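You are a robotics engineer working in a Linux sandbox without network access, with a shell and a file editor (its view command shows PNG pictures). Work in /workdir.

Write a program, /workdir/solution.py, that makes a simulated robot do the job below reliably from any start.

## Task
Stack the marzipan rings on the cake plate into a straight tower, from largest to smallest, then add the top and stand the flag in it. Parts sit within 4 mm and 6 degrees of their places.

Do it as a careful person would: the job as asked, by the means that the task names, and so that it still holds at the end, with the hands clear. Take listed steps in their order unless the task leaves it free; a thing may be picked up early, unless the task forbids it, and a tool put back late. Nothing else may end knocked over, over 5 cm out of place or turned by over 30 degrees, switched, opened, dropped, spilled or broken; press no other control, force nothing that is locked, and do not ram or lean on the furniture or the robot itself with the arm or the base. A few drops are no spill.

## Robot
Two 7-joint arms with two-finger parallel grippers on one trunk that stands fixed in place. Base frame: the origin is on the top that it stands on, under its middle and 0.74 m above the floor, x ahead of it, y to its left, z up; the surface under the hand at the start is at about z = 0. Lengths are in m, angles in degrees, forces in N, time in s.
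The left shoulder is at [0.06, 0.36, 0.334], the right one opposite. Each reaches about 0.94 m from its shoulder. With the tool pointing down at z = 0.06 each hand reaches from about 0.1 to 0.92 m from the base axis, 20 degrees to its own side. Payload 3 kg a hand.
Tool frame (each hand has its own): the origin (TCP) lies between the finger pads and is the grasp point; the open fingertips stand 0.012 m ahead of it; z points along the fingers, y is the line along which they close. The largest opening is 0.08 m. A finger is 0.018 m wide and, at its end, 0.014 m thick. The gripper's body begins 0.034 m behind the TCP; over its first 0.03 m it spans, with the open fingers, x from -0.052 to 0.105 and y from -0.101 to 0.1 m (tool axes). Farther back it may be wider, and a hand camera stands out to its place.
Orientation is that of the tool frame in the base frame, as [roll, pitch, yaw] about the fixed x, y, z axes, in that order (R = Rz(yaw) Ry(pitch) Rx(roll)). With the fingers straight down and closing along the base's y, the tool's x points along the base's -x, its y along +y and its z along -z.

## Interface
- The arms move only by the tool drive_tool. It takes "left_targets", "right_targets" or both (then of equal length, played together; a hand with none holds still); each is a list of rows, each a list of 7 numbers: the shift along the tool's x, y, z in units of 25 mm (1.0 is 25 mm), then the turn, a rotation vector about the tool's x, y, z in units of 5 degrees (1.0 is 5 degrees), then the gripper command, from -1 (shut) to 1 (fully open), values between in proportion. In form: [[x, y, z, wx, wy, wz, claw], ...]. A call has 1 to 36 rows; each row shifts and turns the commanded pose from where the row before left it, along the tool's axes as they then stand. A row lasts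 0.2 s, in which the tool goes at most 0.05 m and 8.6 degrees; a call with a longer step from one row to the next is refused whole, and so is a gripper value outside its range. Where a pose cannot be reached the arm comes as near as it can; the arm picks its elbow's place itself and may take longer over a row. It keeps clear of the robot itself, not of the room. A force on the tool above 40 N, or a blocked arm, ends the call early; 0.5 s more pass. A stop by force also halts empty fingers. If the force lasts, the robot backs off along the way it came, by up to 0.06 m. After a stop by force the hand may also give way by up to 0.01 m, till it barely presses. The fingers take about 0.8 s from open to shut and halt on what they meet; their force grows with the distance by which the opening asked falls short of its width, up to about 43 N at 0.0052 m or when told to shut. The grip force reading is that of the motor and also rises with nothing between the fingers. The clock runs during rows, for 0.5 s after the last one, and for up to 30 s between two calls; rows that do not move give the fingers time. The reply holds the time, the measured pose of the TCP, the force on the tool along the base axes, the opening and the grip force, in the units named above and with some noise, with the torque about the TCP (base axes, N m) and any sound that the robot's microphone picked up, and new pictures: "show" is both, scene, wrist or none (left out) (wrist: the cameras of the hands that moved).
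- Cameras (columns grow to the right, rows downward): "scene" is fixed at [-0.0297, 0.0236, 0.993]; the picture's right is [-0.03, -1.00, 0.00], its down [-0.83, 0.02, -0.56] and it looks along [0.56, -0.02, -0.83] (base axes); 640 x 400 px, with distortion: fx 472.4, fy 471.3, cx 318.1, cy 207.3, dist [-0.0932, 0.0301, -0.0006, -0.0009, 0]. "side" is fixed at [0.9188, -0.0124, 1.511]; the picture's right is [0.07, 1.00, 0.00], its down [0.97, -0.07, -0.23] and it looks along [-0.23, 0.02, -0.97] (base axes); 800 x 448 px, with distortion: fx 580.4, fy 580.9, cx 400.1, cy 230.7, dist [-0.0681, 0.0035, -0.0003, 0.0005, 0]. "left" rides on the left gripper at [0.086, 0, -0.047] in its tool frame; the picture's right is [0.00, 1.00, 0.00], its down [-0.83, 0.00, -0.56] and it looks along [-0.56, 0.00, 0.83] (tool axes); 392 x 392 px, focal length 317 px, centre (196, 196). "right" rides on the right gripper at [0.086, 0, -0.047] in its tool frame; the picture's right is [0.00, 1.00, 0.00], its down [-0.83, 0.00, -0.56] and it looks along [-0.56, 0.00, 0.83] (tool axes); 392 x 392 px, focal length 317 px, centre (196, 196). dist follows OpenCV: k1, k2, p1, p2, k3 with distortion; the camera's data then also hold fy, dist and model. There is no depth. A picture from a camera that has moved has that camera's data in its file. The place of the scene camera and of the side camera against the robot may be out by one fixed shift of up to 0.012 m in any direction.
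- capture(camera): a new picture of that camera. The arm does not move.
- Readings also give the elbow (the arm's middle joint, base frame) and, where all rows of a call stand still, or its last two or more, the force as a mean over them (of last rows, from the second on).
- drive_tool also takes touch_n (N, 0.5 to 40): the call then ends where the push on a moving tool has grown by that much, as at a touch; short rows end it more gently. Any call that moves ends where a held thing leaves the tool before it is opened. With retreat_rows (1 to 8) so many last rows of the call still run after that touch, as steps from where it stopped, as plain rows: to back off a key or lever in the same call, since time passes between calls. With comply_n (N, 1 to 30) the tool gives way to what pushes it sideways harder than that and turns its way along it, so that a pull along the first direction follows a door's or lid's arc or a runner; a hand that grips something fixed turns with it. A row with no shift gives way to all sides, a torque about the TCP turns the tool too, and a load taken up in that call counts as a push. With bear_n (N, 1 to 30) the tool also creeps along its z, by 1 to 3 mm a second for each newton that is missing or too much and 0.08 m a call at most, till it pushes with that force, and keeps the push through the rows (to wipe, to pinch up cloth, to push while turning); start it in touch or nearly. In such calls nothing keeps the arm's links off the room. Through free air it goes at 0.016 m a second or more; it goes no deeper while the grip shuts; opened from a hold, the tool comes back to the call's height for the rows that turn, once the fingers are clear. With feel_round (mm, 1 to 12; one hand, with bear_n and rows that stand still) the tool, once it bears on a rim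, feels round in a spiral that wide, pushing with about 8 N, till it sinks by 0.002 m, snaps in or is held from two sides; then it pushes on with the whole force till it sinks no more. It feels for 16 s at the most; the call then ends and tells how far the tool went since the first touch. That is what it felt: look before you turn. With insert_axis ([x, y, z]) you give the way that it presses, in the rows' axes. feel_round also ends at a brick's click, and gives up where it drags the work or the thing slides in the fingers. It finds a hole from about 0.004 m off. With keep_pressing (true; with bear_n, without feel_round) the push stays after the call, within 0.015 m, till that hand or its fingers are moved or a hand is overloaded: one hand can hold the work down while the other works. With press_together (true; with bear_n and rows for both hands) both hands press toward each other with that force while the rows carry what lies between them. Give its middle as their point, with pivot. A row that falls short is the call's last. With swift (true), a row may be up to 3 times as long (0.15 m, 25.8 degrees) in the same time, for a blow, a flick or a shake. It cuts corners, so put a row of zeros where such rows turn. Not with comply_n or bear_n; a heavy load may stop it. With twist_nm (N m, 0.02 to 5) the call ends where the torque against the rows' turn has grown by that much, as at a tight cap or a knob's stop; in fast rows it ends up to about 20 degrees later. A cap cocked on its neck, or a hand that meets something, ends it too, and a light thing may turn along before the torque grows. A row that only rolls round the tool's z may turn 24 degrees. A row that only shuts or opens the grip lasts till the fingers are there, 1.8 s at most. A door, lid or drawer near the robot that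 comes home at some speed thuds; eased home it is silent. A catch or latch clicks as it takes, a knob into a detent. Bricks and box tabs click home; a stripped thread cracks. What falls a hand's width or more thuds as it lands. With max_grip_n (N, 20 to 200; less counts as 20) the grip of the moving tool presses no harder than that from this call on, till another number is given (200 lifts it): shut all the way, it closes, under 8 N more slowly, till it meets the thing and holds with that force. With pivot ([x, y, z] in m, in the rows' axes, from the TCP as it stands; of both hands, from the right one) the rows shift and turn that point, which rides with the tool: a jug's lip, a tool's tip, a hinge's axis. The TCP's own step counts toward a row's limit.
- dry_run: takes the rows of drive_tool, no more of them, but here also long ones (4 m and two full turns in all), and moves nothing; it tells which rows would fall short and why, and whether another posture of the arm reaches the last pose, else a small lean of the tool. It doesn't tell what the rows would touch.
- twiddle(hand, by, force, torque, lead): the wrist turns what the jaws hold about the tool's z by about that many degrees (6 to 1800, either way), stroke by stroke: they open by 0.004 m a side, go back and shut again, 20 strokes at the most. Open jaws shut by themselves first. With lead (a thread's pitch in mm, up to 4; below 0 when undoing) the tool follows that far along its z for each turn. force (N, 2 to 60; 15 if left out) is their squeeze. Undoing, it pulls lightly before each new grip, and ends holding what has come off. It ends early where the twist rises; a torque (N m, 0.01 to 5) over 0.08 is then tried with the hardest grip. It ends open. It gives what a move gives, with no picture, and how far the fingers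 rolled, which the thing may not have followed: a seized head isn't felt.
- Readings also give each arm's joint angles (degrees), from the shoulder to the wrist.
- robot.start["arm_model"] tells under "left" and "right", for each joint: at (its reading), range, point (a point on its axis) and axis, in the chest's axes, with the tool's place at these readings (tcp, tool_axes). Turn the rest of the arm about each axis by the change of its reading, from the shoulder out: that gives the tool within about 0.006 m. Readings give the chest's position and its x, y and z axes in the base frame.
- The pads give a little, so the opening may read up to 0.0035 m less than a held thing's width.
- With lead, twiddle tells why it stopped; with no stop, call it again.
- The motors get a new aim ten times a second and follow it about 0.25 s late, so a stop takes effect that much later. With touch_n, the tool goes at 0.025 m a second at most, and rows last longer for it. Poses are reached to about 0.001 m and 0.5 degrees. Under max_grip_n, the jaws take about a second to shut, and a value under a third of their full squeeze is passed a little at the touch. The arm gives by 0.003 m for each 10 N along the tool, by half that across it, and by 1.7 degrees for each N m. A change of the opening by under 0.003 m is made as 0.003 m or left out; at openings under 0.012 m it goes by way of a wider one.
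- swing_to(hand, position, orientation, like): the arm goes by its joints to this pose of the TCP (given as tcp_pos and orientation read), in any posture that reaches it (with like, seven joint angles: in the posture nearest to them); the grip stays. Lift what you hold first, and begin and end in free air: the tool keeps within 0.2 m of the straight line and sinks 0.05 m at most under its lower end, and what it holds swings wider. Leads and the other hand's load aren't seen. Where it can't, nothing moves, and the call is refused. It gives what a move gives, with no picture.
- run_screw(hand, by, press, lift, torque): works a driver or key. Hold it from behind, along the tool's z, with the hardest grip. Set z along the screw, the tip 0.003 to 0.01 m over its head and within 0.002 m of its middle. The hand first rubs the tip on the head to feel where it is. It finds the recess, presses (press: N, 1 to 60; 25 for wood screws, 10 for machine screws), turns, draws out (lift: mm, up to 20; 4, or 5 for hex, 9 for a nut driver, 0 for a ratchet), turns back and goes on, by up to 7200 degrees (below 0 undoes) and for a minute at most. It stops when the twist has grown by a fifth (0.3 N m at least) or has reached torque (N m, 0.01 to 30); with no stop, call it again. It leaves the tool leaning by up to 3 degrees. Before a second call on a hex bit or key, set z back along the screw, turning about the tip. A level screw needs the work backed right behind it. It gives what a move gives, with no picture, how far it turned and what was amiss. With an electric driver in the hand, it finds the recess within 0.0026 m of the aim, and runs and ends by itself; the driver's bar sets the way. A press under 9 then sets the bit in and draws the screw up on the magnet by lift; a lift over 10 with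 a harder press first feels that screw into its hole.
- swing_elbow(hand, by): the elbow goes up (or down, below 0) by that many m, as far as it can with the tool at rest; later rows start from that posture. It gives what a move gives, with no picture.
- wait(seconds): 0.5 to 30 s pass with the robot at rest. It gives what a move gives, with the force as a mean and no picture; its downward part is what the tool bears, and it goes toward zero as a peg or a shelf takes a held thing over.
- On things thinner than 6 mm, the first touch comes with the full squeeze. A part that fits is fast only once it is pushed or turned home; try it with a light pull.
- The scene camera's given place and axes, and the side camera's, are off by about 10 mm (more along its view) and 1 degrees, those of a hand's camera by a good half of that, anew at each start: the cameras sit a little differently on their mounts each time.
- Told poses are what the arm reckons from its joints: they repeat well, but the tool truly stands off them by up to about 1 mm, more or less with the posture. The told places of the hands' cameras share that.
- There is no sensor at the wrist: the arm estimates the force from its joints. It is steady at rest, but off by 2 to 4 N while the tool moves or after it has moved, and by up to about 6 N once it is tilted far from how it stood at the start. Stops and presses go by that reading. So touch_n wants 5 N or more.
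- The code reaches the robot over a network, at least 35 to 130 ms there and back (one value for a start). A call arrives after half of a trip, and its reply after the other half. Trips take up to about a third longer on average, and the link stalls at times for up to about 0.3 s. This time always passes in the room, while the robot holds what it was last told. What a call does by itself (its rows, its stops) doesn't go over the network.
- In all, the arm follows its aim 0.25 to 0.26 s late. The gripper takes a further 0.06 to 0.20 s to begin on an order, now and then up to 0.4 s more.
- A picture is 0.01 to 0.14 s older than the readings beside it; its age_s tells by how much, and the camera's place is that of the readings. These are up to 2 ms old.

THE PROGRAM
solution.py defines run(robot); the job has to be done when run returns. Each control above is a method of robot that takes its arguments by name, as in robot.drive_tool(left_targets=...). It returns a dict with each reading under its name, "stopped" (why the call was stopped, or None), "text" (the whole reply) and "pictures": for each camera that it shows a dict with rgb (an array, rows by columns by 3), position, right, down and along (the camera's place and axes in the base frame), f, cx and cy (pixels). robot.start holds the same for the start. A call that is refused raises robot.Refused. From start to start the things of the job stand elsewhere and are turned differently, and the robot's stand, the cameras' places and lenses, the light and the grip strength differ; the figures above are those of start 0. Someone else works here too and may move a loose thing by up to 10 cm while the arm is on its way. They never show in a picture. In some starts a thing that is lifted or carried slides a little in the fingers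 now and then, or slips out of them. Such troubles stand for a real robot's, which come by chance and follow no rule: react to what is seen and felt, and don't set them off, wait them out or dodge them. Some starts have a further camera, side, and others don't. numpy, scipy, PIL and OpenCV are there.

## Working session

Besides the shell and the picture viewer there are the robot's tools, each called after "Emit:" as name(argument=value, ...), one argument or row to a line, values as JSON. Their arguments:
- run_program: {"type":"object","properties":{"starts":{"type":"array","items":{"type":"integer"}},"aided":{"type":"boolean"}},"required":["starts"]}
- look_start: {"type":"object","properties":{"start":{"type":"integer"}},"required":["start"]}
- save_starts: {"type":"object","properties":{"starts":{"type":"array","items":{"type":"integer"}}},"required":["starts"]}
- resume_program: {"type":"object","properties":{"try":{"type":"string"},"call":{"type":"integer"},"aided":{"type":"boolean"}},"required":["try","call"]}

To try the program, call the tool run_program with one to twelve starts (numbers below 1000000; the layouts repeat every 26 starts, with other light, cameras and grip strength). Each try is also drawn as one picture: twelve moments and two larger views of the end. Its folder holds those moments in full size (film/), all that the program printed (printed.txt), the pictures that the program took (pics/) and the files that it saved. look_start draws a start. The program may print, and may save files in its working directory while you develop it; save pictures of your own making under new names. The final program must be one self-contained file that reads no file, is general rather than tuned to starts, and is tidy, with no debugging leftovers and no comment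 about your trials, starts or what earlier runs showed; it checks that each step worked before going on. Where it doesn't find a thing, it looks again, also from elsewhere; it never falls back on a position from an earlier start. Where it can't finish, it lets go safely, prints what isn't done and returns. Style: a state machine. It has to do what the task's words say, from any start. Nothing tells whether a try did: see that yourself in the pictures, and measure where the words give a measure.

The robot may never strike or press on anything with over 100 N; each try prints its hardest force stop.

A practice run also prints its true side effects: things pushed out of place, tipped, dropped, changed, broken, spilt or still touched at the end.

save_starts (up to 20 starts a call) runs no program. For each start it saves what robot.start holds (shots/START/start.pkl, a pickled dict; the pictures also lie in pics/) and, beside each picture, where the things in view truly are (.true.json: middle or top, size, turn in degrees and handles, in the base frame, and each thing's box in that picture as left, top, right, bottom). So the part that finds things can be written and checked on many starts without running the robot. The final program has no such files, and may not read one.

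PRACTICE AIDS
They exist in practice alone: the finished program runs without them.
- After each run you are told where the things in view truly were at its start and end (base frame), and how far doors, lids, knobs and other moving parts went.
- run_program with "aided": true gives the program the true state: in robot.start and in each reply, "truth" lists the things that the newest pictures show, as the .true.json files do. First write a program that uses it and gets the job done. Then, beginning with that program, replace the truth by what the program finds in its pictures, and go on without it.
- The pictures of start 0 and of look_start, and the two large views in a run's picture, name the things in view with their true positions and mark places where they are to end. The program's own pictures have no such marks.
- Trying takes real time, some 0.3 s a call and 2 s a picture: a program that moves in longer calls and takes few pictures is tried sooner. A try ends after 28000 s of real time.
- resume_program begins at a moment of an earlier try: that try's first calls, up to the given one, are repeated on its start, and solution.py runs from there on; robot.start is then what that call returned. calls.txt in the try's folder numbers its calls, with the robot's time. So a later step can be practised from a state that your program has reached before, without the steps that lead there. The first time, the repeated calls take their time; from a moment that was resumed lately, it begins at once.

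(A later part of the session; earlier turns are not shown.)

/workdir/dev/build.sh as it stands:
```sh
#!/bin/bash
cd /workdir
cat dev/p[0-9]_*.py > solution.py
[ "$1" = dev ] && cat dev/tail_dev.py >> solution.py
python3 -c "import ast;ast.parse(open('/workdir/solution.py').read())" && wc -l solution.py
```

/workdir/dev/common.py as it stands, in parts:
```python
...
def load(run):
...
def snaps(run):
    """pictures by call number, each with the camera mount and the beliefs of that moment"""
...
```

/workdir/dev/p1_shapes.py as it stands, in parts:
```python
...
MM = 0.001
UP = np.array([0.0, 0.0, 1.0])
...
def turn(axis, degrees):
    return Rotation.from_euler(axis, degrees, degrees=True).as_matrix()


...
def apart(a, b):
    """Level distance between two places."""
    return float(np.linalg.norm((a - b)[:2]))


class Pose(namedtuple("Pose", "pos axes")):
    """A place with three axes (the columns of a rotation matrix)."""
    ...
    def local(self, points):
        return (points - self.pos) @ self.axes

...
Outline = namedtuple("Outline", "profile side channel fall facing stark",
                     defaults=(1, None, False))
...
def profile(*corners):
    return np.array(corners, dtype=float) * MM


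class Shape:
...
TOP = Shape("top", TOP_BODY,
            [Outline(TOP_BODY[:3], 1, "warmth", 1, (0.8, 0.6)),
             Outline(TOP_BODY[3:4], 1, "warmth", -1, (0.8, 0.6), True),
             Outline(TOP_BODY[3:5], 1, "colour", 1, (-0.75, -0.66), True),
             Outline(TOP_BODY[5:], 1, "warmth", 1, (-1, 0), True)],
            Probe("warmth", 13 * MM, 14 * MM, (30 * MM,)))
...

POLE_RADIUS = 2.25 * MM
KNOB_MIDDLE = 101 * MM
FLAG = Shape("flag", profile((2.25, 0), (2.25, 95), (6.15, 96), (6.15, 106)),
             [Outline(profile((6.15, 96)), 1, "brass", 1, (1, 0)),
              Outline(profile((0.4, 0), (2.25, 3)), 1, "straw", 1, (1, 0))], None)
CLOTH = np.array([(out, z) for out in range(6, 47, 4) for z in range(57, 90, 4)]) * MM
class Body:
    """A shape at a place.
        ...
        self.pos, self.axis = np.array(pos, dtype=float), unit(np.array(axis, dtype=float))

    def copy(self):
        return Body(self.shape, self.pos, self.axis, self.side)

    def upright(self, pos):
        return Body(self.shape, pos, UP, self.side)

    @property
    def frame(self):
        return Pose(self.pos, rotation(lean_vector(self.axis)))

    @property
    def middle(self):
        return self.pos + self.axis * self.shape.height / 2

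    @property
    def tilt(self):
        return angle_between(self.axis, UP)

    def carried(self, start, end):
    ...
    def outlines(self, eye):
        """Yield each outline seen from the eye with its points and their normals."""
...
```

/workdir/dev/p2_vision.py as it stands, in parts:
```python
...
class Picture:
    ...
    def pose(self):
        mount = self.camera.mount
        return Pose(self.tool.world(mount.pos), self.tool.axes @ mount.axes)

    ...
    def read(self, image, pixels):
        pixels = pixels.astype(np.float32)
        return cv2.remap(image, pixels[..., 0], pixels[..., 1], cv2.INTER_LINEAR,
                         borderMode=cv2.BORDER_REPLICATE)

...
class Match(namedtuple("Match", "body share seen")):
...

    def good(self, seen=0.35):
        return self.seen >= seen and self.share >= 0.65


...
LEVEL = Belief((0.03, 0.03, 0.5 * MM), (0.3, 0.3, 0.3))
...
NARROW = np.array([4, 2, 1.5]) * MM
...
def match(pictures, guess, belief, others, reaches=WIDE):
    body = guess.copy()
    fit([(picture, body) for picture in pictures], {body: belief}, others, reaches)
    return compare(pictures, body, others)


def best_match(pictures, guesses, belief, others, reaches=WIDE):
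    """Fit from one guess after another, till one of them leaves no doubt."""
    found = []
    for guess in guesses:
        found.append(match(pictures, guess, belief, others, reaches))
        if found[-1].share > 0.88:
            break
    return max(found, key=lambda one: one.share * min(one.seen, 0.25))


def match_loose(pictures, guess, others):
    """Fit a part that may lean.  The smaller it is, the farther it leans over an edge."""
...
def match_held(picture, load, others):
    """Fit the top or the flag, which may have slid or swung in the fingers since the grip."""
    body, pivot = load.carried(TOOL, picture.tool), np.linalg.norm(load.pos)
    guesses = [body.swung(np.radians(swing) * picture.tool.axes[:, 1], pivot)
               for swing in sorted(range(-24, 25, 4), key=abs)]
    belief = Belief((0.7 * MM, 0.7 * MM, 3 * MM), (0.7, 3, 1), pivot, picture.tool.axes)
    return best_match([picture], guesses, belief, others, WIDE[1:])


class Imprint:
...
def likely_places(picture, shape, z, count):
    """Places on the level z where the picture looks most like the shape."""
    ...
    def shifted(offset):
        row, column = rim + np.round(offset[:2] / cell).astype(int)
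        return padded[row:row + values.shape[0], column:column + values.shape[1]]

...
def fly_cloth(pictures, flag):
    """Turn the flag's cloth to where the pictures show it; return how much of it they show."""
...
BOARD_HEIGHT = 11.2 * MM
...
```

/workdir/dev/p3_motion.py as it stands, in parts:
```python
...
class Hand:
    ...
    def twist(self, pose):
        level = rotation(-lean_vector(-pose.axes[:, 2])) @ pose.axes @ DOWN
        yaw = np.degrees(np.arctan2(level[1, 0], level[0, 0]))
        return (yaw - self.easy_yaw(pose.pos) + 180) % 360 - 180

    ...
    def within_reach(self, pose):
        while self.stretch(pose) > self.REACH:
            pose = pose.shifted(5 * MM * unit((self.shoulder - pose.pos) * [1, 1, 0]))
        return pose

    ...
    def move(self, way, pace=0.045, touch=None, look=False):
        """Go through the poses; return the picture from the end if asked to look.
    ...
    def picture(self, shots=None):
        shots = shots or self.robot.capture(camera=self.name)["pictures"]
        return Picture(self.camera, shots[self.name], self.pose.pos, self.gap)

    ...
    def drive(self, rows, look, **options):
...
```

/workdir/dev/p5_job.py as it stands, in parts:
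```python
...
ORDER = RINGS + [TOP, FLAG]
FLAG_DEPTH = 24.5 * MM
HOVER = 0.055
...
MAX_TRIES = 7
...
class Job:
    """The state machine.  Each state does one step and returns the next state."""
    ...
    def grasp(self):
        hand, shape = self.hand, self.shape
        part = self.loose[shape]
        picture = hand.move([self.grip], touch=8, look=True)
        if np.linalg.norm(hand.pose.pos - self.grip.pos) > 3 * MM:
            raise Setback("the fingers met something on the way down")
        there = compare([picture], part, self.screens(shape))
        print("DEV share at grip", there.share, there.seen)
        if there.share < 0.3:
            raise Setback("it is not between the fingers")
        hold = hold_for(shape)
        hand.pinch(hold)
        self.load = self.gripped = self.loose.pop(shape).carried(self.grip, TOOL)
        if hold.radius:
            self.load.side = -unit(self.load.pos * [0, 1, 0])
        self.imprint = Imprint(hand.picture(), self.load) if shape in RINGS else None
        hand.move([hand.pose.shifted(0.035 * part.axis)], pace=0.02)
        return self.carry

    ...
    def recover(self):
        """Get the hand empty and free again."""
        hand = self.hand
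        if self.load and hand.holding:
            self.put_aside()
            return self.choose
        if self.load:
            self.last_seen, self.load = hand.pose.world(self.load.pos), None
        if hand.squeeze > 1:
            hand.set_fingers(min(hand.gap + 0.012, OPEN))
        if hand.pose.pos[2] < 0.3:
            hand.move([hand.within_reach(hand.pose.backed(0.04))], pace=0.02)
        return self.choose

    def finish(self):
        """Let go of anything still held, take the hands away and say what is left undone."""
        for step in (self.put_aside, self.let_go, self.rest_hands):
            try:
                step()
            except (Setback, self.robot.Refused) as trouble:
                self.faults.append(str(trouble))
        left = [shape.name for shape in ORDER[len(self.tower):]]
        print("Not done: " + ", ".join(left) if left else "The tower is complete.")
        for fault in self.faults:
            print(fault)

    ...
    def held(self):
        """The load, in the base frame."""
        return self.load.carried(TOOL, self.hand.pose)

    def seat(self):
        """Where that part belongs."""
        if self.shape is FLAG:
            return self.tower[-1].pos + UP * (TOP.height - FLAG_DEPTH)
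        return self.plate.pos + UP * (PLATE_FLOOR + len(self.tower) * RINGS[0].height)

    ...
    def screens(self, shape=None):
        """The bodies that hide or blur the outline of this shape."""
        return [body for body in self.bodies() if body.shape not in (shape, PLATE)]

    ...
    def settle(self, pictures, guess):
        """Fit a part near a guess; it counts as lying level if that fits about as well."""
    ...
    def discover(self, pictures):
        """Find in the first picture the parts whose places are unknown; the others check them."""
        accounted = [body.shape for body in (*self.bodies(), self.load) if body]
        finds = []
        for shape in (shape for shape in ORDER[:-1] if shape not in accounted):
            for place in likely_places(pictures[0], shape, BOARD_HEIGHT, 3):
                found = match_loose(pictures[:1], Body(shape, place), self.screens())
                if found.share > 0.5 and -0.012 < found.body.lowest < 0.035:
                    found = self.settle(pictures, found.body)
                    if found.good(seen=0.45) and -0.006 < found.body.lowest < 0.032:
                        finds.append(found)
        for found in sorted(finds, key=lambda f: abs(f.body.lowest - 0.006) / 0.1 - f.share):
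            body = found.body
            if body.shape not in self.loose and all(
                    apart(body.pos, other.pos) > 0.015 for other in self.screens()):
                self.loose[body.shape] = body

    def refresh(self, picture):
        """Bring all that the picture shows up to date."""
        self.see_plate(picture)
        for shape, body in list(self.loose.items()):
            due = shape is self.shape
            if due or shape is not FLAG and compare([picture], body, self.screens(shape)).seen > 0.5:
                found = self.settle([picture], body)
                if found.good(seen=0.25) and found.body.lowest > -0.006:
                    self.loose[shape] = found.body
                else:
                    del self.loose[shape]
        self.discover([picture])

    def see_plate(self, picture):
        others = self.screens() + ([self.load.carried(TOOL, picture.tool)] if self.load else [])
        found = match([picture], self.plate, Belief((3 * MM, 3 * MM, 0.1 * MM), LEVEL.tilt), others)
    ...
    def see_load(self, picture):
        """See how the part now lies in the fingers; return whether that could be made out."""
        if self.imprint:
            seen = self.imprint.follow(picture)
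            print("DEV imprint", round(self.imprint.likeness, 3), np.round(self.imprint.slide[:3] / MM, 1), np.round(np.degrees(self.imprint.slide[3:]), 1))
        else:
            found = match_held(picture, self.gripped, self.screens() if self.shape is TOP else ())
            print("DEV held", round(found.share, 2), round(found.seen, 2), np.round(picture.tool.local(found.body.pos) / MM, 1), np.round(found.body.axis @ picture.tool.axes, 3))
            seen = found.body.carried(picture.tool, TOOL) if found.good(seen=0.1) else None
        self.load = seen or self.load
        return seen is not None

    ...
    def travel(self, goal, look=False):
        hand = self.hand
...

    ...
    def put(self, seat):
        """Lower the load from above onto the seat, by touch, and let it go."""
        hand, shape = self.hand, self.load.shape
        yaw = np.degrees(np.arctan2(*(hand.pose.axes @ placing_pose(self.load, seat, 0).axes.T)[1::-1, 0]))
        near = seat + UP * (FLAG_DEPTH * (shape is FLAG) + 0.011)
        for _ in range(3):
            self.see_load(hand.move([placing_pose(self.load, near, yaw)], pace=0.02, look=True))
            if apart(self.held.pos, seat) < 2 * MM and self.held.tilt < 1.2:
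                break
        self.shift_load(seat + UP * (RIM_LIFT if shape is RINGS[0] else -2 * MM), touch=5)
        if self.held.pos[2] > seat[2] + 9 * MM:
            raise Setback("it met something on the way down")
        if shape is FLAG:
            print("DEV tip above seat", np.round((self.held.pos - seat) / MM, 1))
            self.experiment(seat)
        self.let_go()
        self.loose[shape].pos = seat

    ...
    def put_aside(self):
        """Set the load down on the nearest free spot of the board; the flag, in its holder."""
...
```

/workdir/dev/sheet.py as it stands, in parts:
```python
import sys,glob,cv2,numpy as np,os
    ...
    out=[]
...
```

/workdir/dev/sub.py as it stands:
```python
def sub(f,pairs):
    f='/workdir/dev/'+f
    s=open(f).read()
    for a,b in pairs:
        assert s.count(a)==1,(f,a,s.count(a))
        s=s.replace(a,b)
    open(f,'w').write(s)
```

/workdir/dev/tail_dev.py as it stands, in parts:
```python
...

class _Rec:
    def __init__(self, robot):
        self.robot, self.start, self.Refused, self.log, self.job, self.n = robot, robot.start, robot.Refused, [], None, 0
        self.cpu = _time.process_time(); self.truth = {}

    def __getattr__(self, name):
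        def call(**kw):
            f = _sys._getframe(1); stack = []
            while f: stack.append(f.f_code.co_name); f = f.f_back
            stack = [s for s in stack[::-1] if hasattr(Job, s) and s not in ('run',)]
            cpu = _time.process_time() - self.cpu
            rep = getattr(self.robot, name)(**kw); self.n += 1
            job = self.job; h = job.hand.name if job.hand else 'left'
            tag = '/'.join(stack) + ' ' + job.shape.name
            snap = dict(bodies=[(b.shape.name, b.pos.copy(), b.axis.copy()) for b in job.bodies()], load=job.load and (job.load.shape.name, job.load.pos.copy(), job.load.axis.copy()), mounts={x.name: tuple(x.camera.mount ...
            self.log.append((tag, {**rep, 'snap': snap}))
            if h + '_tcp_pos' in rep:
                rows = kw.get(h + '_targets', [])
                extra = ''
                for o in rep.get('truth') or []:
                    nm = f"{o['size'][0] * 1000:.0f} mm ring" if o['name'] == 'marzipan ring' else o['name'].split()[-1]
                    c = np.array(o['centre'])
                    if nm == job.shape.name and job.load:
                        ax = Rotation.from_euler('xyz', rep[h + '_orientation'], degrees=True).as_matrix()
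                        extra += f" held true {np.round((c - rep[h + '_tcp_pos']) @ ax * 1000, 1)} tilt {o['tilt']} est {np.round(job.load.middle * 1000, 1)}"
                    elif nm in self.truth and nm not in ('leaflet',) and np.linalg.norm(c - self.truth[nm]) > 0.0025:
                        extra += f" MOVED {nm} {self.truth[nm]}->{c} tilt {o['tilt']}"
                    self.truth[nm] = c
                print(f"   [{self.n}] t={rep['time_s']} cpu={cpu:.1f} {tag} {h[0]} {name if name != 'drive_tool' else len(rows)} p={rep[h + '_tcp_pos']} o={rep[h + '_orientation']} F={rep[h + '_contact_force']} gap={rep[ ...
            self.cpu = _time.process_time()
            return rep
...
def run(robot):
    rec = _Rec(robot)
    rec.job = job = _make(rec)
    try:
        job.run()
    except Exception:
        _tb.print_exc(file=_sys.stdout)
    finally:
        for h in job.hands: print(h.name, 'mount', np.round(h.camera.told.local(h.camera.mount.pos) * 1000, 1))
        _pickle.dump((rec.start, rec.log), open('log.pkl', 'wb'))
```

View /workdir/v/tip.png

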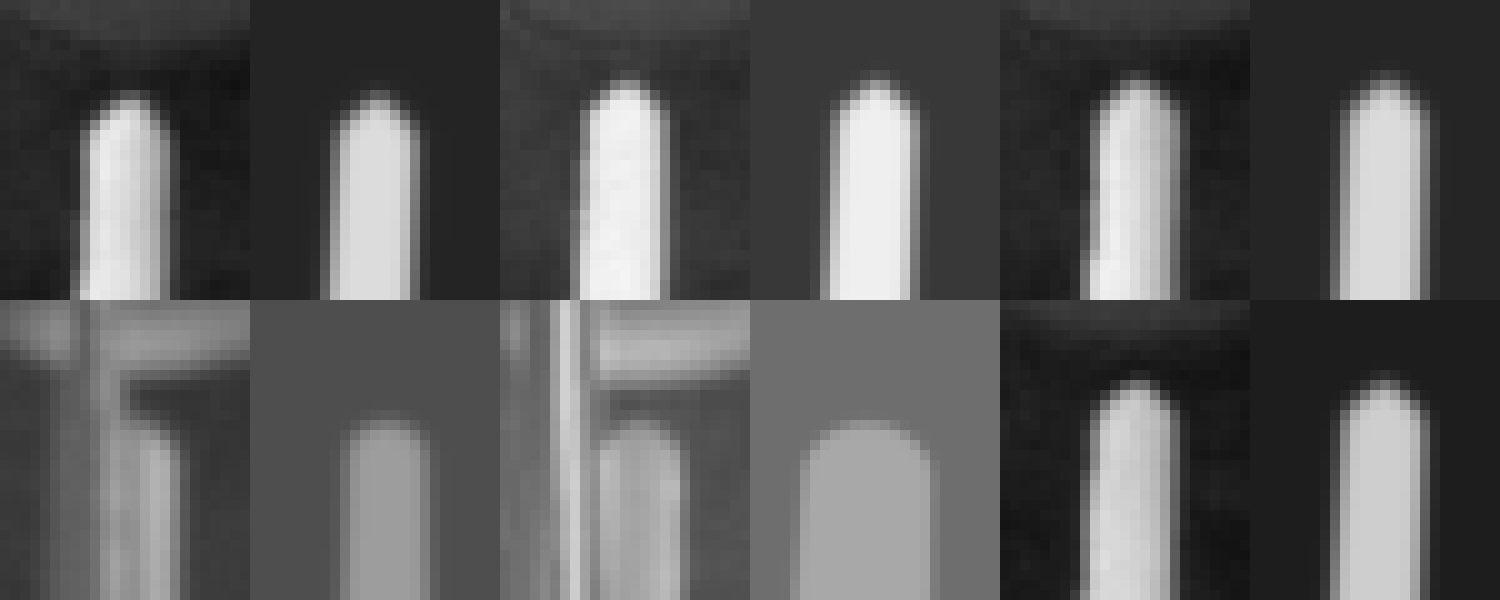

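```bash
cd /workdir; cat > /tmp/tip2.py <<'E'
import sys; sys.path.insert(0,'dev')
exec(open('dev/common.py').read())
cases=[]
for run in ('016_start6','014_start6','017_start6','013_start9','013_start1','013_start6'):
    S=snaps(run)
    ns=[k for k,p in S.items() if p.tag in('carry/travel flag','set_down/put flag')][:2]
    tr=[o for o in S[ns[0]].truth if 'flag' in o['name']][0]
    side=np.array([np.cos(np.radians(tr['yaw'])),np.sin(np.radians(tr['yaw'])),0])@S[ns[0]].tool.axes
    cases+=[(run,S[n],Body(FLAG,S[ns[0]].load.pos,S[ns[0]].load.axis,side)) for n in ns]
for R,prof in ((2.25,((0.4,0),(2.25,3))),(2.0,((0.3,0),(2.0,4.4))),(2.0,((0.1,0.5),(2.0,4.4))),(2.0,((2.0,4.4),)),(1.95,((0.1,0.5),(1.95,4.6)))):
    POLE_RADIUS=R*MM
    FLAG.outlines[1]=Outline(profile(*prof),1,'straw',1,(1,0))
    print(R,prof)
    out=[]
    for run,p,l in cases:
        f=match_held(p,l,()); out.append(np.r_[p.tool.local(f.body.pos)*1000,f.share])
    print(np.array(out).T)
E
python3 /tmp/tip2.py
```

```text
2.25 ((0.4, 0), (2.25, 3))
[[ -0.64  -0.75   0.21   0.11   0.03  -2.11  -2.1   -2.27  -2.     0.1   -0.03]
 [ -0.2   -0.21  -0.33  -0.33   0.31   0.11   0.12   0.55   0.5    0.09   0.09]
 [102.06 102.06 102.31 102.31 102.77 102.71 102.9  103.43 103.13 102.55 102.49]
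 [  1.     1.     1.     1.     1.     0.88   0.83   0.8    0.82   0.98   1.  ]]
2.0 ((0.3, 0), (2.0, 4.4))
[[  0.06  -0.14   0.77   0.56   0.66  -1.59 -26.11  -1.65  -1.29   0.71   0.58]
 [ -0.21  -0.21  -0.33  -0.35   0.3    0.35   0.5    0.8    0.76   0.12   0.11]
 [102.05 102.05 102.3  102.32 102.72 102.69  99.48 103.44 103.14 102.5  102.42]
 [  1.     1.     1.     1.     1.     0.83   0.82   0.87   0.87   0.98   1.  ]]
2.0 ((0.1, 0.5), (2.0, 4.4))
[[  0.43   0.24   1.2    1.02   1.07  -1.06  -1.21  -1.26  -0.95   1.15   1.03]
 [ -0.2   -0.2   -0.32  -0.32   0.33   0.3    0.33   0.81   0.75   0.15   0.14]
 [102.06 102.06 102.32 102.32 102.73 102.7  102.88 103.45 103.15 102.5  102.43]
 [  1.     1.     1.     1.     1.     0.83   0.83   0.84   0.87   0.98   1.  ]]
2.0 ((2.0, 4.4),)
[[  0.63   0.51   1.43   1.34   1.3   -0.94  -0.99  -1.11  -1.01   1.36   1.26]
 [ -0.19  -0.2   -0.31  -0.31   0.35   0.29   0.31   0.82   0.77   0.16   0.17]
 [102.07 102.07 102.32 102.32 102.73 102.7  102.89 103.47 103.13 102.51 102.43]
 [  1.     1.     1.     1.     1.     0.83   0.82   0.84   0.87   0.98   1.  ]]
1.95 ((0.1, 0.5), (1.95, 4.6))
[[  0.51   0.32   1.25   1.07   1.14  -1.    -1.16  -1.22  -0.94   1.19   1.08]
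 [ -0.19  -0.19  -0.32  -0.32   0.32   0.34   0.37   0.85   0.8    0.16   0.14]
 [102.05 102.05 102.31 102.31 102.72 102.7  102.88 103.47 103.13 102.49 102.41]
 [  1.     1.     1.     1.     1.     0.83   0.85   0.84   0.87   1.     1.  ]]
```

```bash
cd /workdir; ls start0/pics shots/0/pics; python3 -c "
import json
d=json.load(open('shots/0/pics/000_scene.true.json'))
print(type(d), d if not isinstance(d,list) else [o for o in d if 'ring' not in o['name'] or 'leaf' in o['name']])"; python3 - <<'E'
import pickle
for run in ('016_start6',):
    st,log=pickle.load(open(f'/workdir/runs/{run}/log.pkl','rb'))
    for t,r in log[7:]: print(t,[(o['centre'],o['tilt'],o['size']) for o in r.get('truth') or [] if 'flag' in o['name']], r.get('right_contact_force'))
E
```

```text
shots/0/pics:
000_left.json
000_left.png
000_left.true.json
000_right.json
000_right.png
000_right.true.json
000_scene.json
000_scene.png
000_scene.true.json
000_side.json
000_side.png
000_side.true.json

start0/pics:
000_left.json
000_left.png
000_right.json
000_right.png
000_scene.json
000_scene.png
000_side.json
000_side.png
<class 'dict'> {'time_s': 0.0, 'things': [{'name': 'blue-rimmed cake plate', 'centre': [0.465, -0.006, 0.02], 'size': [0.184, 0.184, 0.018], 'yaw': 90.0, 'tilt': 0, 'foot_top_z': [0.011, 0.029], 'box': [287, 224, 368, 296]}, {'name': 'marzipan ring', 'centre': [0.384, -0.417, 0.018], 'size': [0.145, 0.145, 0.017], 'yaw': 97.0, 'tilt': 8, 'foot_top_z': [-0.005, 0.041], 'box': [478, 256, 542, 319]}, {'name': 'marzipan ring', 'centre': [0.42, 0.179, 0.02], 'size': [0.135, 0.135, 0.017], 'yaw': 90.0, 'tilt': 0, 'foot_top_z': [0.011, 0.028], 'box': [215, 253, 276, 310]}, {'name': 'marzipan ring', 'centre': [0.649, -0.418, 0.018], 'size': [0.125, 0.125, 0.017], 'yaw': 159.0, 'tilt': 9,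 'foot_top_z': [-0.004, 0.04], 'box': [460, 172, 509, 212]}, {'name': 'marzipan ring', 'centre': [0.337, 0.388, 0.018], 'size': [0.115, 0.115, 0.017], 'yaw': 23.0, 'tilt': 9, 'foot_top_z': [-0.004, 0.039], 'box': [121, 290, 175, 345]}, {'name': 'marzipan ring', 'centre': [0.399, -0.197, 0.02], 'size': [0.105, 0.105, 0.017], 'yaw': -11.0, 'tilt': 0, 'foot_top_z': [0.011, 0.028], 'box': [389, 262, 438, 307]}, {'name': 'marzipan ring', 'centre': [0.541, 0.434, 0.017], 'size': [0.095, 0.095, 0.017], 'yaw': -63.0, 'tilt': 11, 'foot_top_z': [-0.003, 0.038], 'box': [124, 219, 163, 256]}, {'name': 'marzipan ring', 'centre': [0.517, -0.171, 0.02], 'size': [0.085, 0.085, 0.017], 'yaw': -93.0, 'tilt': 0, 'foot_top_z': [0.011, 0.028], 'box': [377, 222, 414, 256]}, {'name': 'marzipan ring', 'centre': [0.586, 0.223, 0.02], 'size': [0.075, 0.075, 0.017], 'yaw': 90.0, 'tilt': 0, 'foot_top_z': [0.011, 0.028], 'box': [215, 206, 247, 234]}, {'name': 'marzipan ring', 'centre': [0.659, -0.161, 0.02], 'size': [0.065, 0.065, 0.017], 'yaw': -85.0, 'tilt': 0, 'foot_top_z': [0.011, 0.028], 'box': [372, 179, 398, 202]}, {'name': 'marzipan ring', 'centre': [0.675, 0.15, 0.02], 'size': [0.055, 0.055, 0.017], 'yaw': 128.0, 'tilt': 0, 'foot_top_z': [0.011, 0.028], 'box': [251, 179, 274, 198]}, {'name': 'marzipan top', 'centre': [0.657, -0.069, 0.024], 'size': [0.042, 0.042, 0.026], 'yaw': -156.0, 'tilt': 0, 'foot_top_z': [0.011, 0.037], 'box': [340, 183, 357, 200]}, {'name': 'cake flag', 'centre': [0.635, 0.064, 0.064], 'size': [0.053, 0.013, 0.106], 'yaw': 90.0, 'tilt': 1, 'foot_top_z': [0.01, 0.117], 'box': [283, 175, 306, 199]}, {'name': 'cake board', 'centre': [0.51, -0.006, 0.013], 'size': [0.86, 0.34, 0.025], 'yaw': 90.0, 'tilt': 0, 'foot_top_z': [0.0, 0.025], 'box': [133, 184, 523, 319]}]}
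set_down/put/shift_load flag [([0.481, -0.011, 0.249], 1, [0.053, 0.013, 0.106])] [-0.4, 0.9, 0.0]
set_down/put flag [([0.481, -0.011, 0.25], 1, [0.053, 0.013, 0.106])] None
set_down/put/shift_load flag [([0.481, -0.01, 0.249], 2, [0.053, 0.013, 0.106])] [1.1, 1.9, 3.2]
set_down/put flag [([0.481, -0.01, 0.249], 2, [0.053, 0.013, 0.106])] None
set_down/put/let_go flag [([0.482, -0.008, 0.248], 5, [0.053, 0.013, 0.106])] [-0.5, 1.1, 1.6]
set_down/put/let_go flag [([0.482, -0.008, 0.248], 5, [0.053, 0.013, 0.106])] [1.0, -0.3, -1.9]
verify/look/travel flag [([0.482, -0.008, 0.248], 5, [0.053, 0.013, 0.106])] [0.4, 1.2, -1.0]
verify/look/travel flag [([0.482, -0.008, 0.248], 5, [0.053, 0.013, 0.106])] [-1.0, -0.2, 0.3]
finish/rest_hands/use/travel flag [([0.482, -0.008, 0.248], 5, [0.053, 0.013, 0.106])] [1.2, 2.1, -0.8]
```

View /workdir/start0/pics/000_scene.png

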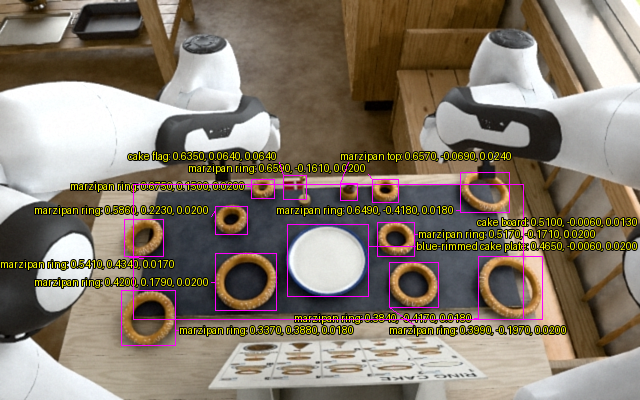

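```bash
cd /workdir/dev; python3 - <<'E'
from sub import sub
sub('p1_shapes.py',[('''POLE_RADIUS = 2.25 * MM
KNOB_MIDDLE = 101 * MM
FLAG = Shape("flag", profile((2.25, 0), (2.25, 95), (6.15, 96), (6.15, 106)),''','''POLE_RADIUS = 2 * MM
FLAG = Shape("flag", profile((2, 0), (2, 95), (6.15, 96), (6.15, 106)),'''),
('Outline(profile((0.4, 0), (2.25, 3)), 1, "straw", 1, (1, 0))','Outline(profile((2, 4.8)), 1, "straw", 1, (1, 0))')])
sub('p2_vision.py',[('''    found = []
    for guess in guesses:
        found.append(match(pictures, guess, belief, others, reaches))
        if found[-1].share > 0.88:
            break
    return max(found, key=lambda one: one.share * min(one.seen, 0.25))
''','''    best = None
    for guess in guesses:
        found = match(pictures, guess, belief, others, reaches)
        if not best or found.merit > best.merit + 0.04:
            best = found
        if best.share > 0.88:
            break
    return best
'''),('''    def good(self, seen=0.35):''','''    @property
    def merit(self):
        return self.share * min(self.seen / 0.25, 1)

    def good(self, seen=0.35):''')])
E
cat > /tmp/x2.py <<'E'

def _exp(self, seat):
    def top(tag):
        p = self.hand.picture()
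        f = match([p], self.tower[-1], LEVEL, [*self.screens(TOP), self.held], NARROW)
        print("DEV top", tag, np.round((f.body.pos - self.tower[-1].pos) / MM, 2), round(f.share, 2), round(f.seen, 2), 'tip', np.round((self.held.pos - seat) / MM, 2))
    top('in')
    for k in range(5):
        self.hand.drive([[0, 0, 0.04, 0, 0, 0], [0] * 6, [0] * 6], False)
Job.experiment = _exp
E
cd /workdir; python3 dev/resume.py 013_start6 155 /tmp/x2.py
```

```text
verify/look/travel top -> inspect/look/travel flag
```

Emit:
resume_program(
  try="013_start6",
  call=155,
  aided=true,
)

```text
start 6: the program ran to its end; ended at 432 s after 19 calls; force stops 0; side effects: none; picture: runs/018_start6/film.png
truly, at the start (base frame, m): blue-rimmed cake plate middle [0.479, -0.03, 0.02], turned 90.0 degrees; marzipan ring middle [0.412, -0.377, 0.02], turned 31.0 degrees; marzipan ring middle [0.432, 0.168, 0.02], turned -85.0 degrees; marzipan ring middle [0.641, -0.399, 0.02], turned 170.0 degrees; marzipan ring middle [0.368, 0.354, 0.02], turned 138.0 degrees; marzipan ring middle [0.424, -0.21, 0.02], turned 90.0 degrees; marzipan ring middle [0.606, 0.402, 0.019], turned 112.0 degrees; marzipan ring middle [0.579, -0.234, 0.02], turned 90.0 degrees; marzipan ring middle [0.668, 0.231, 0.02], turned -177.0 degrees; marzipan ring middle [0.69, -0.211, 0.02], turned -153.0 degrees; marzipan ring middle [0.634, 0.106, 0.02], turned 90.0 degrees; marzipan top middle [0.633, -0.04, 0.024], turned -30.0 degrees; cake flag middle [0.649, 0.042, 0.064], turned 90.0 degrees; cake board middle [0.524, -0.029, 0.013], turned 90.0 degrees
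truly, at the end (base frame, m): blue-rimmed cake plate middle [0.479, -0.03, 0.02], turned 90.0 degrees; marzipan ring middle [0.478, -0.031, 0.031], turned 35.0 degrees; marzipan ring middle [0.479, -0.03, 0.048], turned -60.0 degrees; marzipan ring middle [0.479, -0.029, 0.065], turned 174.0 degrees; marzipan ring middle [0.479, -0.03, 0.082], turned 124.0 degrees; marzipan ring middle [0.479, -0.03, 0.099], turned 91.0 degrees; marzipan ring middle [0.478, -0.029, 0.116], turned 106.0 degrees; marzipan ring middle [0.479, -0.03, 0.133], turned 91.0 degrees; marzipan ring middle [0.479, -0.03, 0.15], turned -179.0 degrees; marzipan ring middle [0.479, -0.029, 0.167], turned -153.0 degrees; marzipan ring middle [0.48, -0.028, 0.184], turned 90.0 degrees; marzipan top middle [0.48, -0.031, 0.205], turned -41.0 degrees; cake flag middle [0.482, -0.008, 0.248], turned 85.0 degrees
truly, parts that move: gift tray left inner wall turns from 90 (shut) to 0 (open) degrees: -0 at the start, -0 to -0 on the way, -0 at the end
 flag r 10 p=[0.4803, -0.0307, 0.299] o=[-179.8, 1.1, -105.2] F=[-0.3, 0.6, 1.9] gap=0.0125 17.0 q=[14, -1, 24, 125, 1, 55, -38] stopped in row 10 (right hand): the force on the tool changed by as much as was asked; the commanded pose now  held true [-19.5   4.   49.4] tilt 0 est [ 0.8  0.4 49.5]
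DEV tip above seat [0.4 0.1 0.9]
DEV top in [ 0.23 -0.08  0.04] 0.79 0.67 tip [0.38 0.14 0.92]
   [10] t=411.8 cpu=0.0 set_down/put flag r 3 p=[0.4803, -0.0308, 0.2988] o=[-179.8, 1.1, -105.2] F=[0.8, 1.3, 0.1] gap=0.0125 16.8 q=[14, -1, 24, 125, 1, 55, -38]  held true [-19.6   4.   49.2] tilt 0 est [ 0.8  0.4 49.5]
   [11] t=413.0 cpu=0.0 set_down/put flag r 3 p=[0.4805, -0.0307, 0.2983] o=[-179.8, 1.1, -105.2] F=[-1.0, 0.5, 3.4] gap=0.0125 16.6 q=[14, -1, 24, 125, 1, 55, -38]  held true [-19.4   4.2  49.7] tilt 0 est [ 0.8  0.4 49.5]
   [12] t=414.3 cpu=0.0 set_down/put flag r 3 p=[0.4806, -0.0306, 0.2979] o=[-179.8, 1.1, -105.2] F=[-1.3, -0.3, 5.7] gap=0.0125 17.2 q=[14, -1, 24, 125, 1, 55, -37]  held true [-19.3   4.2  49.3] tilt 1 est [ 0.8  0.4 49.5]
   [13] t=415.5 cpu=0.0 set_down/put flag r 3 p=[0.4806, -0.0303, 0.2975] o=[-179.8, 1.1, -105.2] F=[0.4, 0.3, 8.3] gap=0.0125 16.8 q=[14, -1, 24, 125, 1, 55, -37]  held true [-19.    4.1  48.9] tilt 1 est [ 0.8  0.4 49.5]
   [14] t=416.7 cpu=0.0 set_down/put flag r 3 p=[0.4806, -0.0304, 0.2973] o=[-179.8, 1.1, -105.2] F=[-0.1, 1.4, 6.4] gap=0.0125 16.5 q=[14, -1, 24, 125, 1, 55, -37]  held true [-19.1   4.2  48.7] tilt 1 est [ 0.8  0.4 49.5]
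   [15] t=418.7 cpu=0.0 set_down/put/let_go flag r 3 p=[0.4805, -0.0305, 0.2972] o=[-179.9, 1.0, -105.2] F=[-0.8, 1.2, -0.9] gap=0.0254 0.0 q=[14, -1, 24, 125, 1, 55, -37] 
   [16] t=420.3 cpu=0.0 set_down/put/let_go flag r 5 p=[0.48, -0.0311, 0.3286] o=[-179.9, 1.0, -105.2] F=[0.4, 2.3, -1.8] gap=0.0254 0.1 q=[14, -3, 24, 122, 2, 59, -38] 
   [17] t=422.2 cpu=0.1 verify/look/travel flag r 6 p=[0.4642, -0.0856, 0.4107] o=[-179.9, 0.3, -105.2] F=[-0.8, 2.7, -0.1] gap=0.0799 0.0 q=[12, -14, 20, 121, 5, 72, -45] 
   [18] t=425.9 cpu=0.2 verify/look/travel flag r 14 p=[0.531, -0.0546, 0.4113] o=[179.6, 0.0, -25.3] F=[-0.1, 0.2, 0.4] gap=0.0799 0.0 q=[16, 0, 17, 107, 0, 74, -122] 
flag: in place, 1.0 mm and 3.9 degrees off
   [19] t=431.5 cpu=0.2 finish/rest_hands/use/travel flag r 24 p=[0.6597, -0.46, 0.3329] o=[179.6, 0.1, -179.8] F=[-0.4, 2.0, -0.6] gap=0.0799 0.1 q=[-5, 10, -5, 105, 1, 64, -11] 
The tower is complete.
left mount [ 6.5  1.8 -3.3]
right mount [ 5.1 -3.6 -5.2]
```

```bash
cd /workdir; cut -c1-200 runs/018_start6/printed.txt | sed -n 7,22p; python3 - <<'E'
import pickle
for run in ('018_start6',):
    st,log=pickle.load(open(f'/workdir/runs/{run}/log.pkl','rb'))
    for t,r in log[7:]: print(t,[(o['centre'],o['tilt'],o['foot_top_z']) for o in r.get('truth') or [] if 'flag' in o['name'] or 'top' in o['name']], r.get('right_contact_force'))
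E
```

```text
   [6] t=406.0 cpu=1.1 carry/travel flag r 25 p=[0.48, -0.0285, 0.3522] o=[-180.0, -0.3, -104.9] F=[1.3, 0.1, 1.9] gap=0.0125 17.1 q=[14, -3, 24, 119, 1, 64, -38]  held true [-19.4   4.   49.1] tilt 1
DEV held 1.0 0.85 [  1.6   0.5 102.5] [-0.016 -0.002 -1.   ]
   [7] t=407.7 cpu=0.2 set_down/put flag r 4 p=[0.4801, -0.0303, 0.3332] o=[-179.8, 1.1, -105.2] F=[0.3, 1.3, 0.6] gap=0.0125 16.9 q=[14, -3, 24, 122, 2, 60, -38]  held true [-19.1   3.7  49.6] tilt 0
DEV held 1.0 0.85 [  1.7   0.5 102.5] [-0.016 -0.002 -1.   ]
   [8] t=410.4 cpu=0.0 set_down/put/shift_load flag r 10 p=[0.4803, -0.0307, 0.299] o=[-179.8, 1.1, -105.2] F=[-0.3, 0.6, 1.9] gap=0.0125 17.0 q=[14, -1, 24, 125, 1, 55, -38] stopped in row 10 (right 
DEV tip above seat [0.4 0.1 0.9]
DEV top in [ 0.23 -0.08  0.04] 0.79 0.67 tip [0.38 0.14 0.92]
   [10] t=411.8 cpu=0.0 set_down/put flag r 3 p=[0.4803, -0.0308, 0.2988] o=[-179.8, 1.1, -105.2] F=[0.8, 1.3, 0.1] gap=0.0125 16.8 q=[14, -1, 24, 125, 1, 55, -38]  held true [-19.6   4.   49.2] tilt 
   [11] t=413.0 cpu=0.0 set_down/put flag r 3 p=[0.4805, -0.0307, 0.2983] o=[-179.8, 1.1, -105.2] F=[-1.0, 0.5, 3.4] gap=0.0125 16.6 q=[14, -1, 24, 125, 1, 55, -38]  held true [-19.4   4.2  49.7] tilt
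   [12] t=414.3 cpu=0.0 set_down/put flag r 3 p=[0.4806, -0.0306, 0.2979] o=[-179.8, 1.1, -105.2] F=[-1.3, -0.3, 5.7] gap=0.0125 17.2 q=[14, -1, 24, 125, 1, 55, -37]  held true [-19.3   4.2  49.3] til
   [13] t=415.5 cpu=0.0 set_down/put flag r 3 p=[0.4806, -0.0303, 0.2975] o=[-179.8, 1.1, -105.2] F=[0.4, 0.3, 8.3] gap=0.0125 16.8 q=[14, -1, 24, 125, 1, 55, -37]  held true [-19.    4.1  48.9] tilt 
   [14] t=416.7 cpu=0.0 set_down/put flag r 3 p=[0.4806, -0.0304, 0.2973] o=[-179.8, 1.1, -105.2] F=[-0.1, 1.4, 6.4] gap=0.0125 16.5 q=[14, -1, 24, 125, 1, 55, -37]  held true [-19.1   4.2  48.7] tilt
   [15] t=418.7 cpu=0.0 set_down/put/let_go flag r 3 p=[0.4805, -0.0305, 0.2972] o=[-179.9, 1.0, -105.2] F=[-0.8, 1.2, -0.9] gap=0.0254 0.0 q=[14, -1, 24, 125, 1, 55, -37] 
   [16] t=420.3 cpu=0.0 set_down/put/let_go flag r 5 p=[0.48, -0.0311, 0.3286] o=[-179.9, 1.0, -105.2] F=[0.4, 2.3, -1.8] gap=0.0254 0.1 q=[14, -3, 24, 122, 2, 59, -38] 
   [17] t=422.2 cpu=0.1 verify/look/travel flag r 6 p=[0.4642, -0.0856, 0.4107] o=[-179.9, 0.3, -105.2] F=[-0.8, 2.7, -0.1] gap=0.0799 0.0 q=[12, -14, 20, 121, 5, 72, -45] 
   [18] t=425.9 cpu=0.2 verify/look/travel flag r 14 p=[0.531, -0.0546, 0.4113] o=[179.6, 0.0, -25.3] F=[-0.1, 0.2, 0.4] gap=0.0799 0.0 q=[16, 0, 17, 107, 0, 74, -122] 
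set_down/put/shift_load flag [([0.48, -0.03, 0.205], 0, [0.192, 0.218]), ([0.482, -0.01, 0.25], 0, [0.197, 0.303])] [-0.3, 0.6, 1.9]
set_down/put flag [([0.48, -0.03, 0.205], 0, [0.192, 0.218]), ([0.482, -0.01, 0.25], 0, [0.197, 0.303])] None
set_down/put flag [([0.48, -0.03, 0.205], 0, [0.192, 0.218]), ([0.482, -0.01, 0.25], 0, [0.196, 0.303])] [0.8, 1.3, 0.1]
set_down/put flag [([0.48, -0.03, 0.204], 0, [0.191, 0.217]), ([0.482, -0.01, 0.249], 0, [0.196, 0.302])] [-1.0, 0.5, 3.4]
set_down/put flag [([0.48, -0.03, 0.204], 0, [0.191, 0.217]), ([0.482, -0.01, 0.249], 1, [0.196, 0.302])] [-1.3, -0.3, 5.7]
set_down/put flag [([0.48, -0.031, 0.204], 0, [0.191, 0.217]), ([0.482, -0.01, 0.249], 1, [0.195, 0.302])] [0.4, 0.3, 8.3]
set_down/put flag [([0.48, -0.031, 0.204], 0, [0.191, 0.217]), ([0.482, -0.01, 0.249], 1, [0.195, 0.302])] [-0.1, 1.4, 6.4]
set_down/put/let_go flag [([0.48, -0.031, 0.205], 0, [0.192, 0.218]), ([0.482, -0.008, 0.248], 4, [0.193, 0.303])] [-0.8, 1.2, -0.9]
set_down/put/let_go flag [([0.48, -0.031, 0.205], 0, [0.192, 0.218]), ([0.482, -0.008, 0.248], 4, [0.193, 0.303])] [0.4, 2.3, -1.8]
verify/look/travel flag [([0.48, -0.031, 0.205], 0, [0.192, 0.218]), ([0.482, -0.008, 0.248], 4, [0.193, 0.303])] [-0.8, 2.7, -0.1]
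verify/look/travel flag [([0.48, -0.031, 0.205], 0, [0.192, 0.218]), ([0.482, -0.008, 0.248], 4, [0.193, 0.303])] [-0.1, 0.2, 0.4]
finish/rest_hands/use/travel flag [([0.48, -0.031, 0.205], 0, [0.192, 0.218]), ([0.482, -0.008, 0.248], 4, [0.193, 0.303])] [-0.4, 2.0, -0.6]
```

```bash
cd /workdir/dev; python3 - <<'E'
from sub import sub
sub('p5_job.py',[('''        if shape is FLAG:
            print("DEV tip above seat", np.round((self.held.pos - seat) / MM, 1))
            self.experiment(seat)
''',''),
('FLAG_DEPTH = 24.5 * MM','FLAG_DEPTH = 23.5 * MM'),
('''        if self.load and hand.holding:
            self.put_aside()
            return self.choose
''','''        if self.load and hand.holding:
            if self.shape is FLAG:
                return self.back_off
            self.put_aside()
            return self.choose
'''),
('''    def finish(self):''','''    def back_off(self):
        """Lift the flag clear and turn the hand, to see it and the top from another side."""
        hand = self.hand
        self.tries[FLAG] += 1
        if self.tries[FLAG] > MAX_TRIES:
            return self.finish
        hand.move([hand.within_reach(hand.pose.shifted(0.03 * UP))], pace=0.02)
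        spin = turn("z", -np.copysign(50, hand.twist(hand.pose)))
        self.travel(Pose(hand.pose.pos, spin @ hand.pose.axes))
        return self.carry

    def finish(self):'''),
('''        finds = []
        for shape in (shape for shape in ORDER[:-1] if shape not in accounted):
            for place in likely_places(pictures[0], shape, BOARD_HEIGHT, 3):
                found = match_loose(pictures[:1], Body(shape, place), self.screens())
                if found.share > 0.5 and -0.012 < found.body.lowest < 0.035:
                    found = self.settle(pictures, found.body)
                    if found.good(seen=0.45) and -0.006 < found.body.lowest < 0.032:
                        finds.append(found)
        for found in sorted(finds, key=lambda f: abs(f.body.lowest - 0.006) / 0.1 - f.share):
            body = found.body
            if body.shape not in self.loose and all(
                    apart(body.pos, other.pos) > 0.015 for other in self.screens()):
                self.loose[body.shape] = body
''','''        finds = []
        for shape in (shape for shape in ORDER[:-1] if shape not in accounted):
            for place in likely_places(pictures[0], shape, BOARD_HEIGHT, 3):
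                found = match_loose(pictures[:1], Body(shape, place), self.screens())
                if found.share > 0.5 and -0.012 < found.body.lowest < 0.035:
                    found = self.settle(pictures, found.body)
                    if found.good(seen=0.45) and -0.006 < found.body.lowest < 0.032:
                        finds.append(found)
        for found in sorted(finds, key=lambda f: abs(f.body.lowest - 0.006) / 0.1 - f.share):
            body = found.body
            if body.shape not in self.loose and all(
                    apart(body.pos, other.pos) > 0.015 for other in self.screens()):
                self.loose[body.shape] = body

    def discover_flag(self, picture):
        for place in (self.holder.pos, self.seat()):
            flag = Body(FLAG, place)
            if fly_cloth([picture], flag) > 0.3:
                found = self.settle([picture], flag)
                if found.good(seen=0.25):
                    self.loose[FLAG] = found.body
'''),
('''        self.discover([picture])
''','''        self.discover([picture])
        if self.shape is FLAG and FLAG not in self.loose:
            self.discover_flag(picture)
'''),
('''        print("DEV share at grip", there.share, there.seen)
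''','''        DEV("share at grip", there.share, there.seen)
'''),
('print("DEV imprint",','DEV("imprint",'),('print("DEV held",','DEV("held",'),
])
sub('p2_vision.py',[('range(-24, 25, 4)','range(-40, 41, 4)')])
sub('tail_dev.py',[('class _Rec:','''_out = []
_print = print


def DEV(*a):
    _out.append(' '.join(map(str, a)))


def print(*a):
    DEV(*a)
    if 'in place' not in a[0]: _print(*a)


class _Rec:'''),('''                print(f"   [{self.n}]''','''                DEV(f"   [{self.n}]'''),
('''        for h in job.hands: print(h.name, 'mount',''','''        for h in job.hands: DEV(h.name, 'mount','''),
('''        _pickle.dump(''','''        open('dev.txt', 'w').write('\\n'.join(_out) + '\\n')
        _pickle.dump(''')])
E
cd /workdir; dev/build.sh dev
```

```text
1561 solution.py
```

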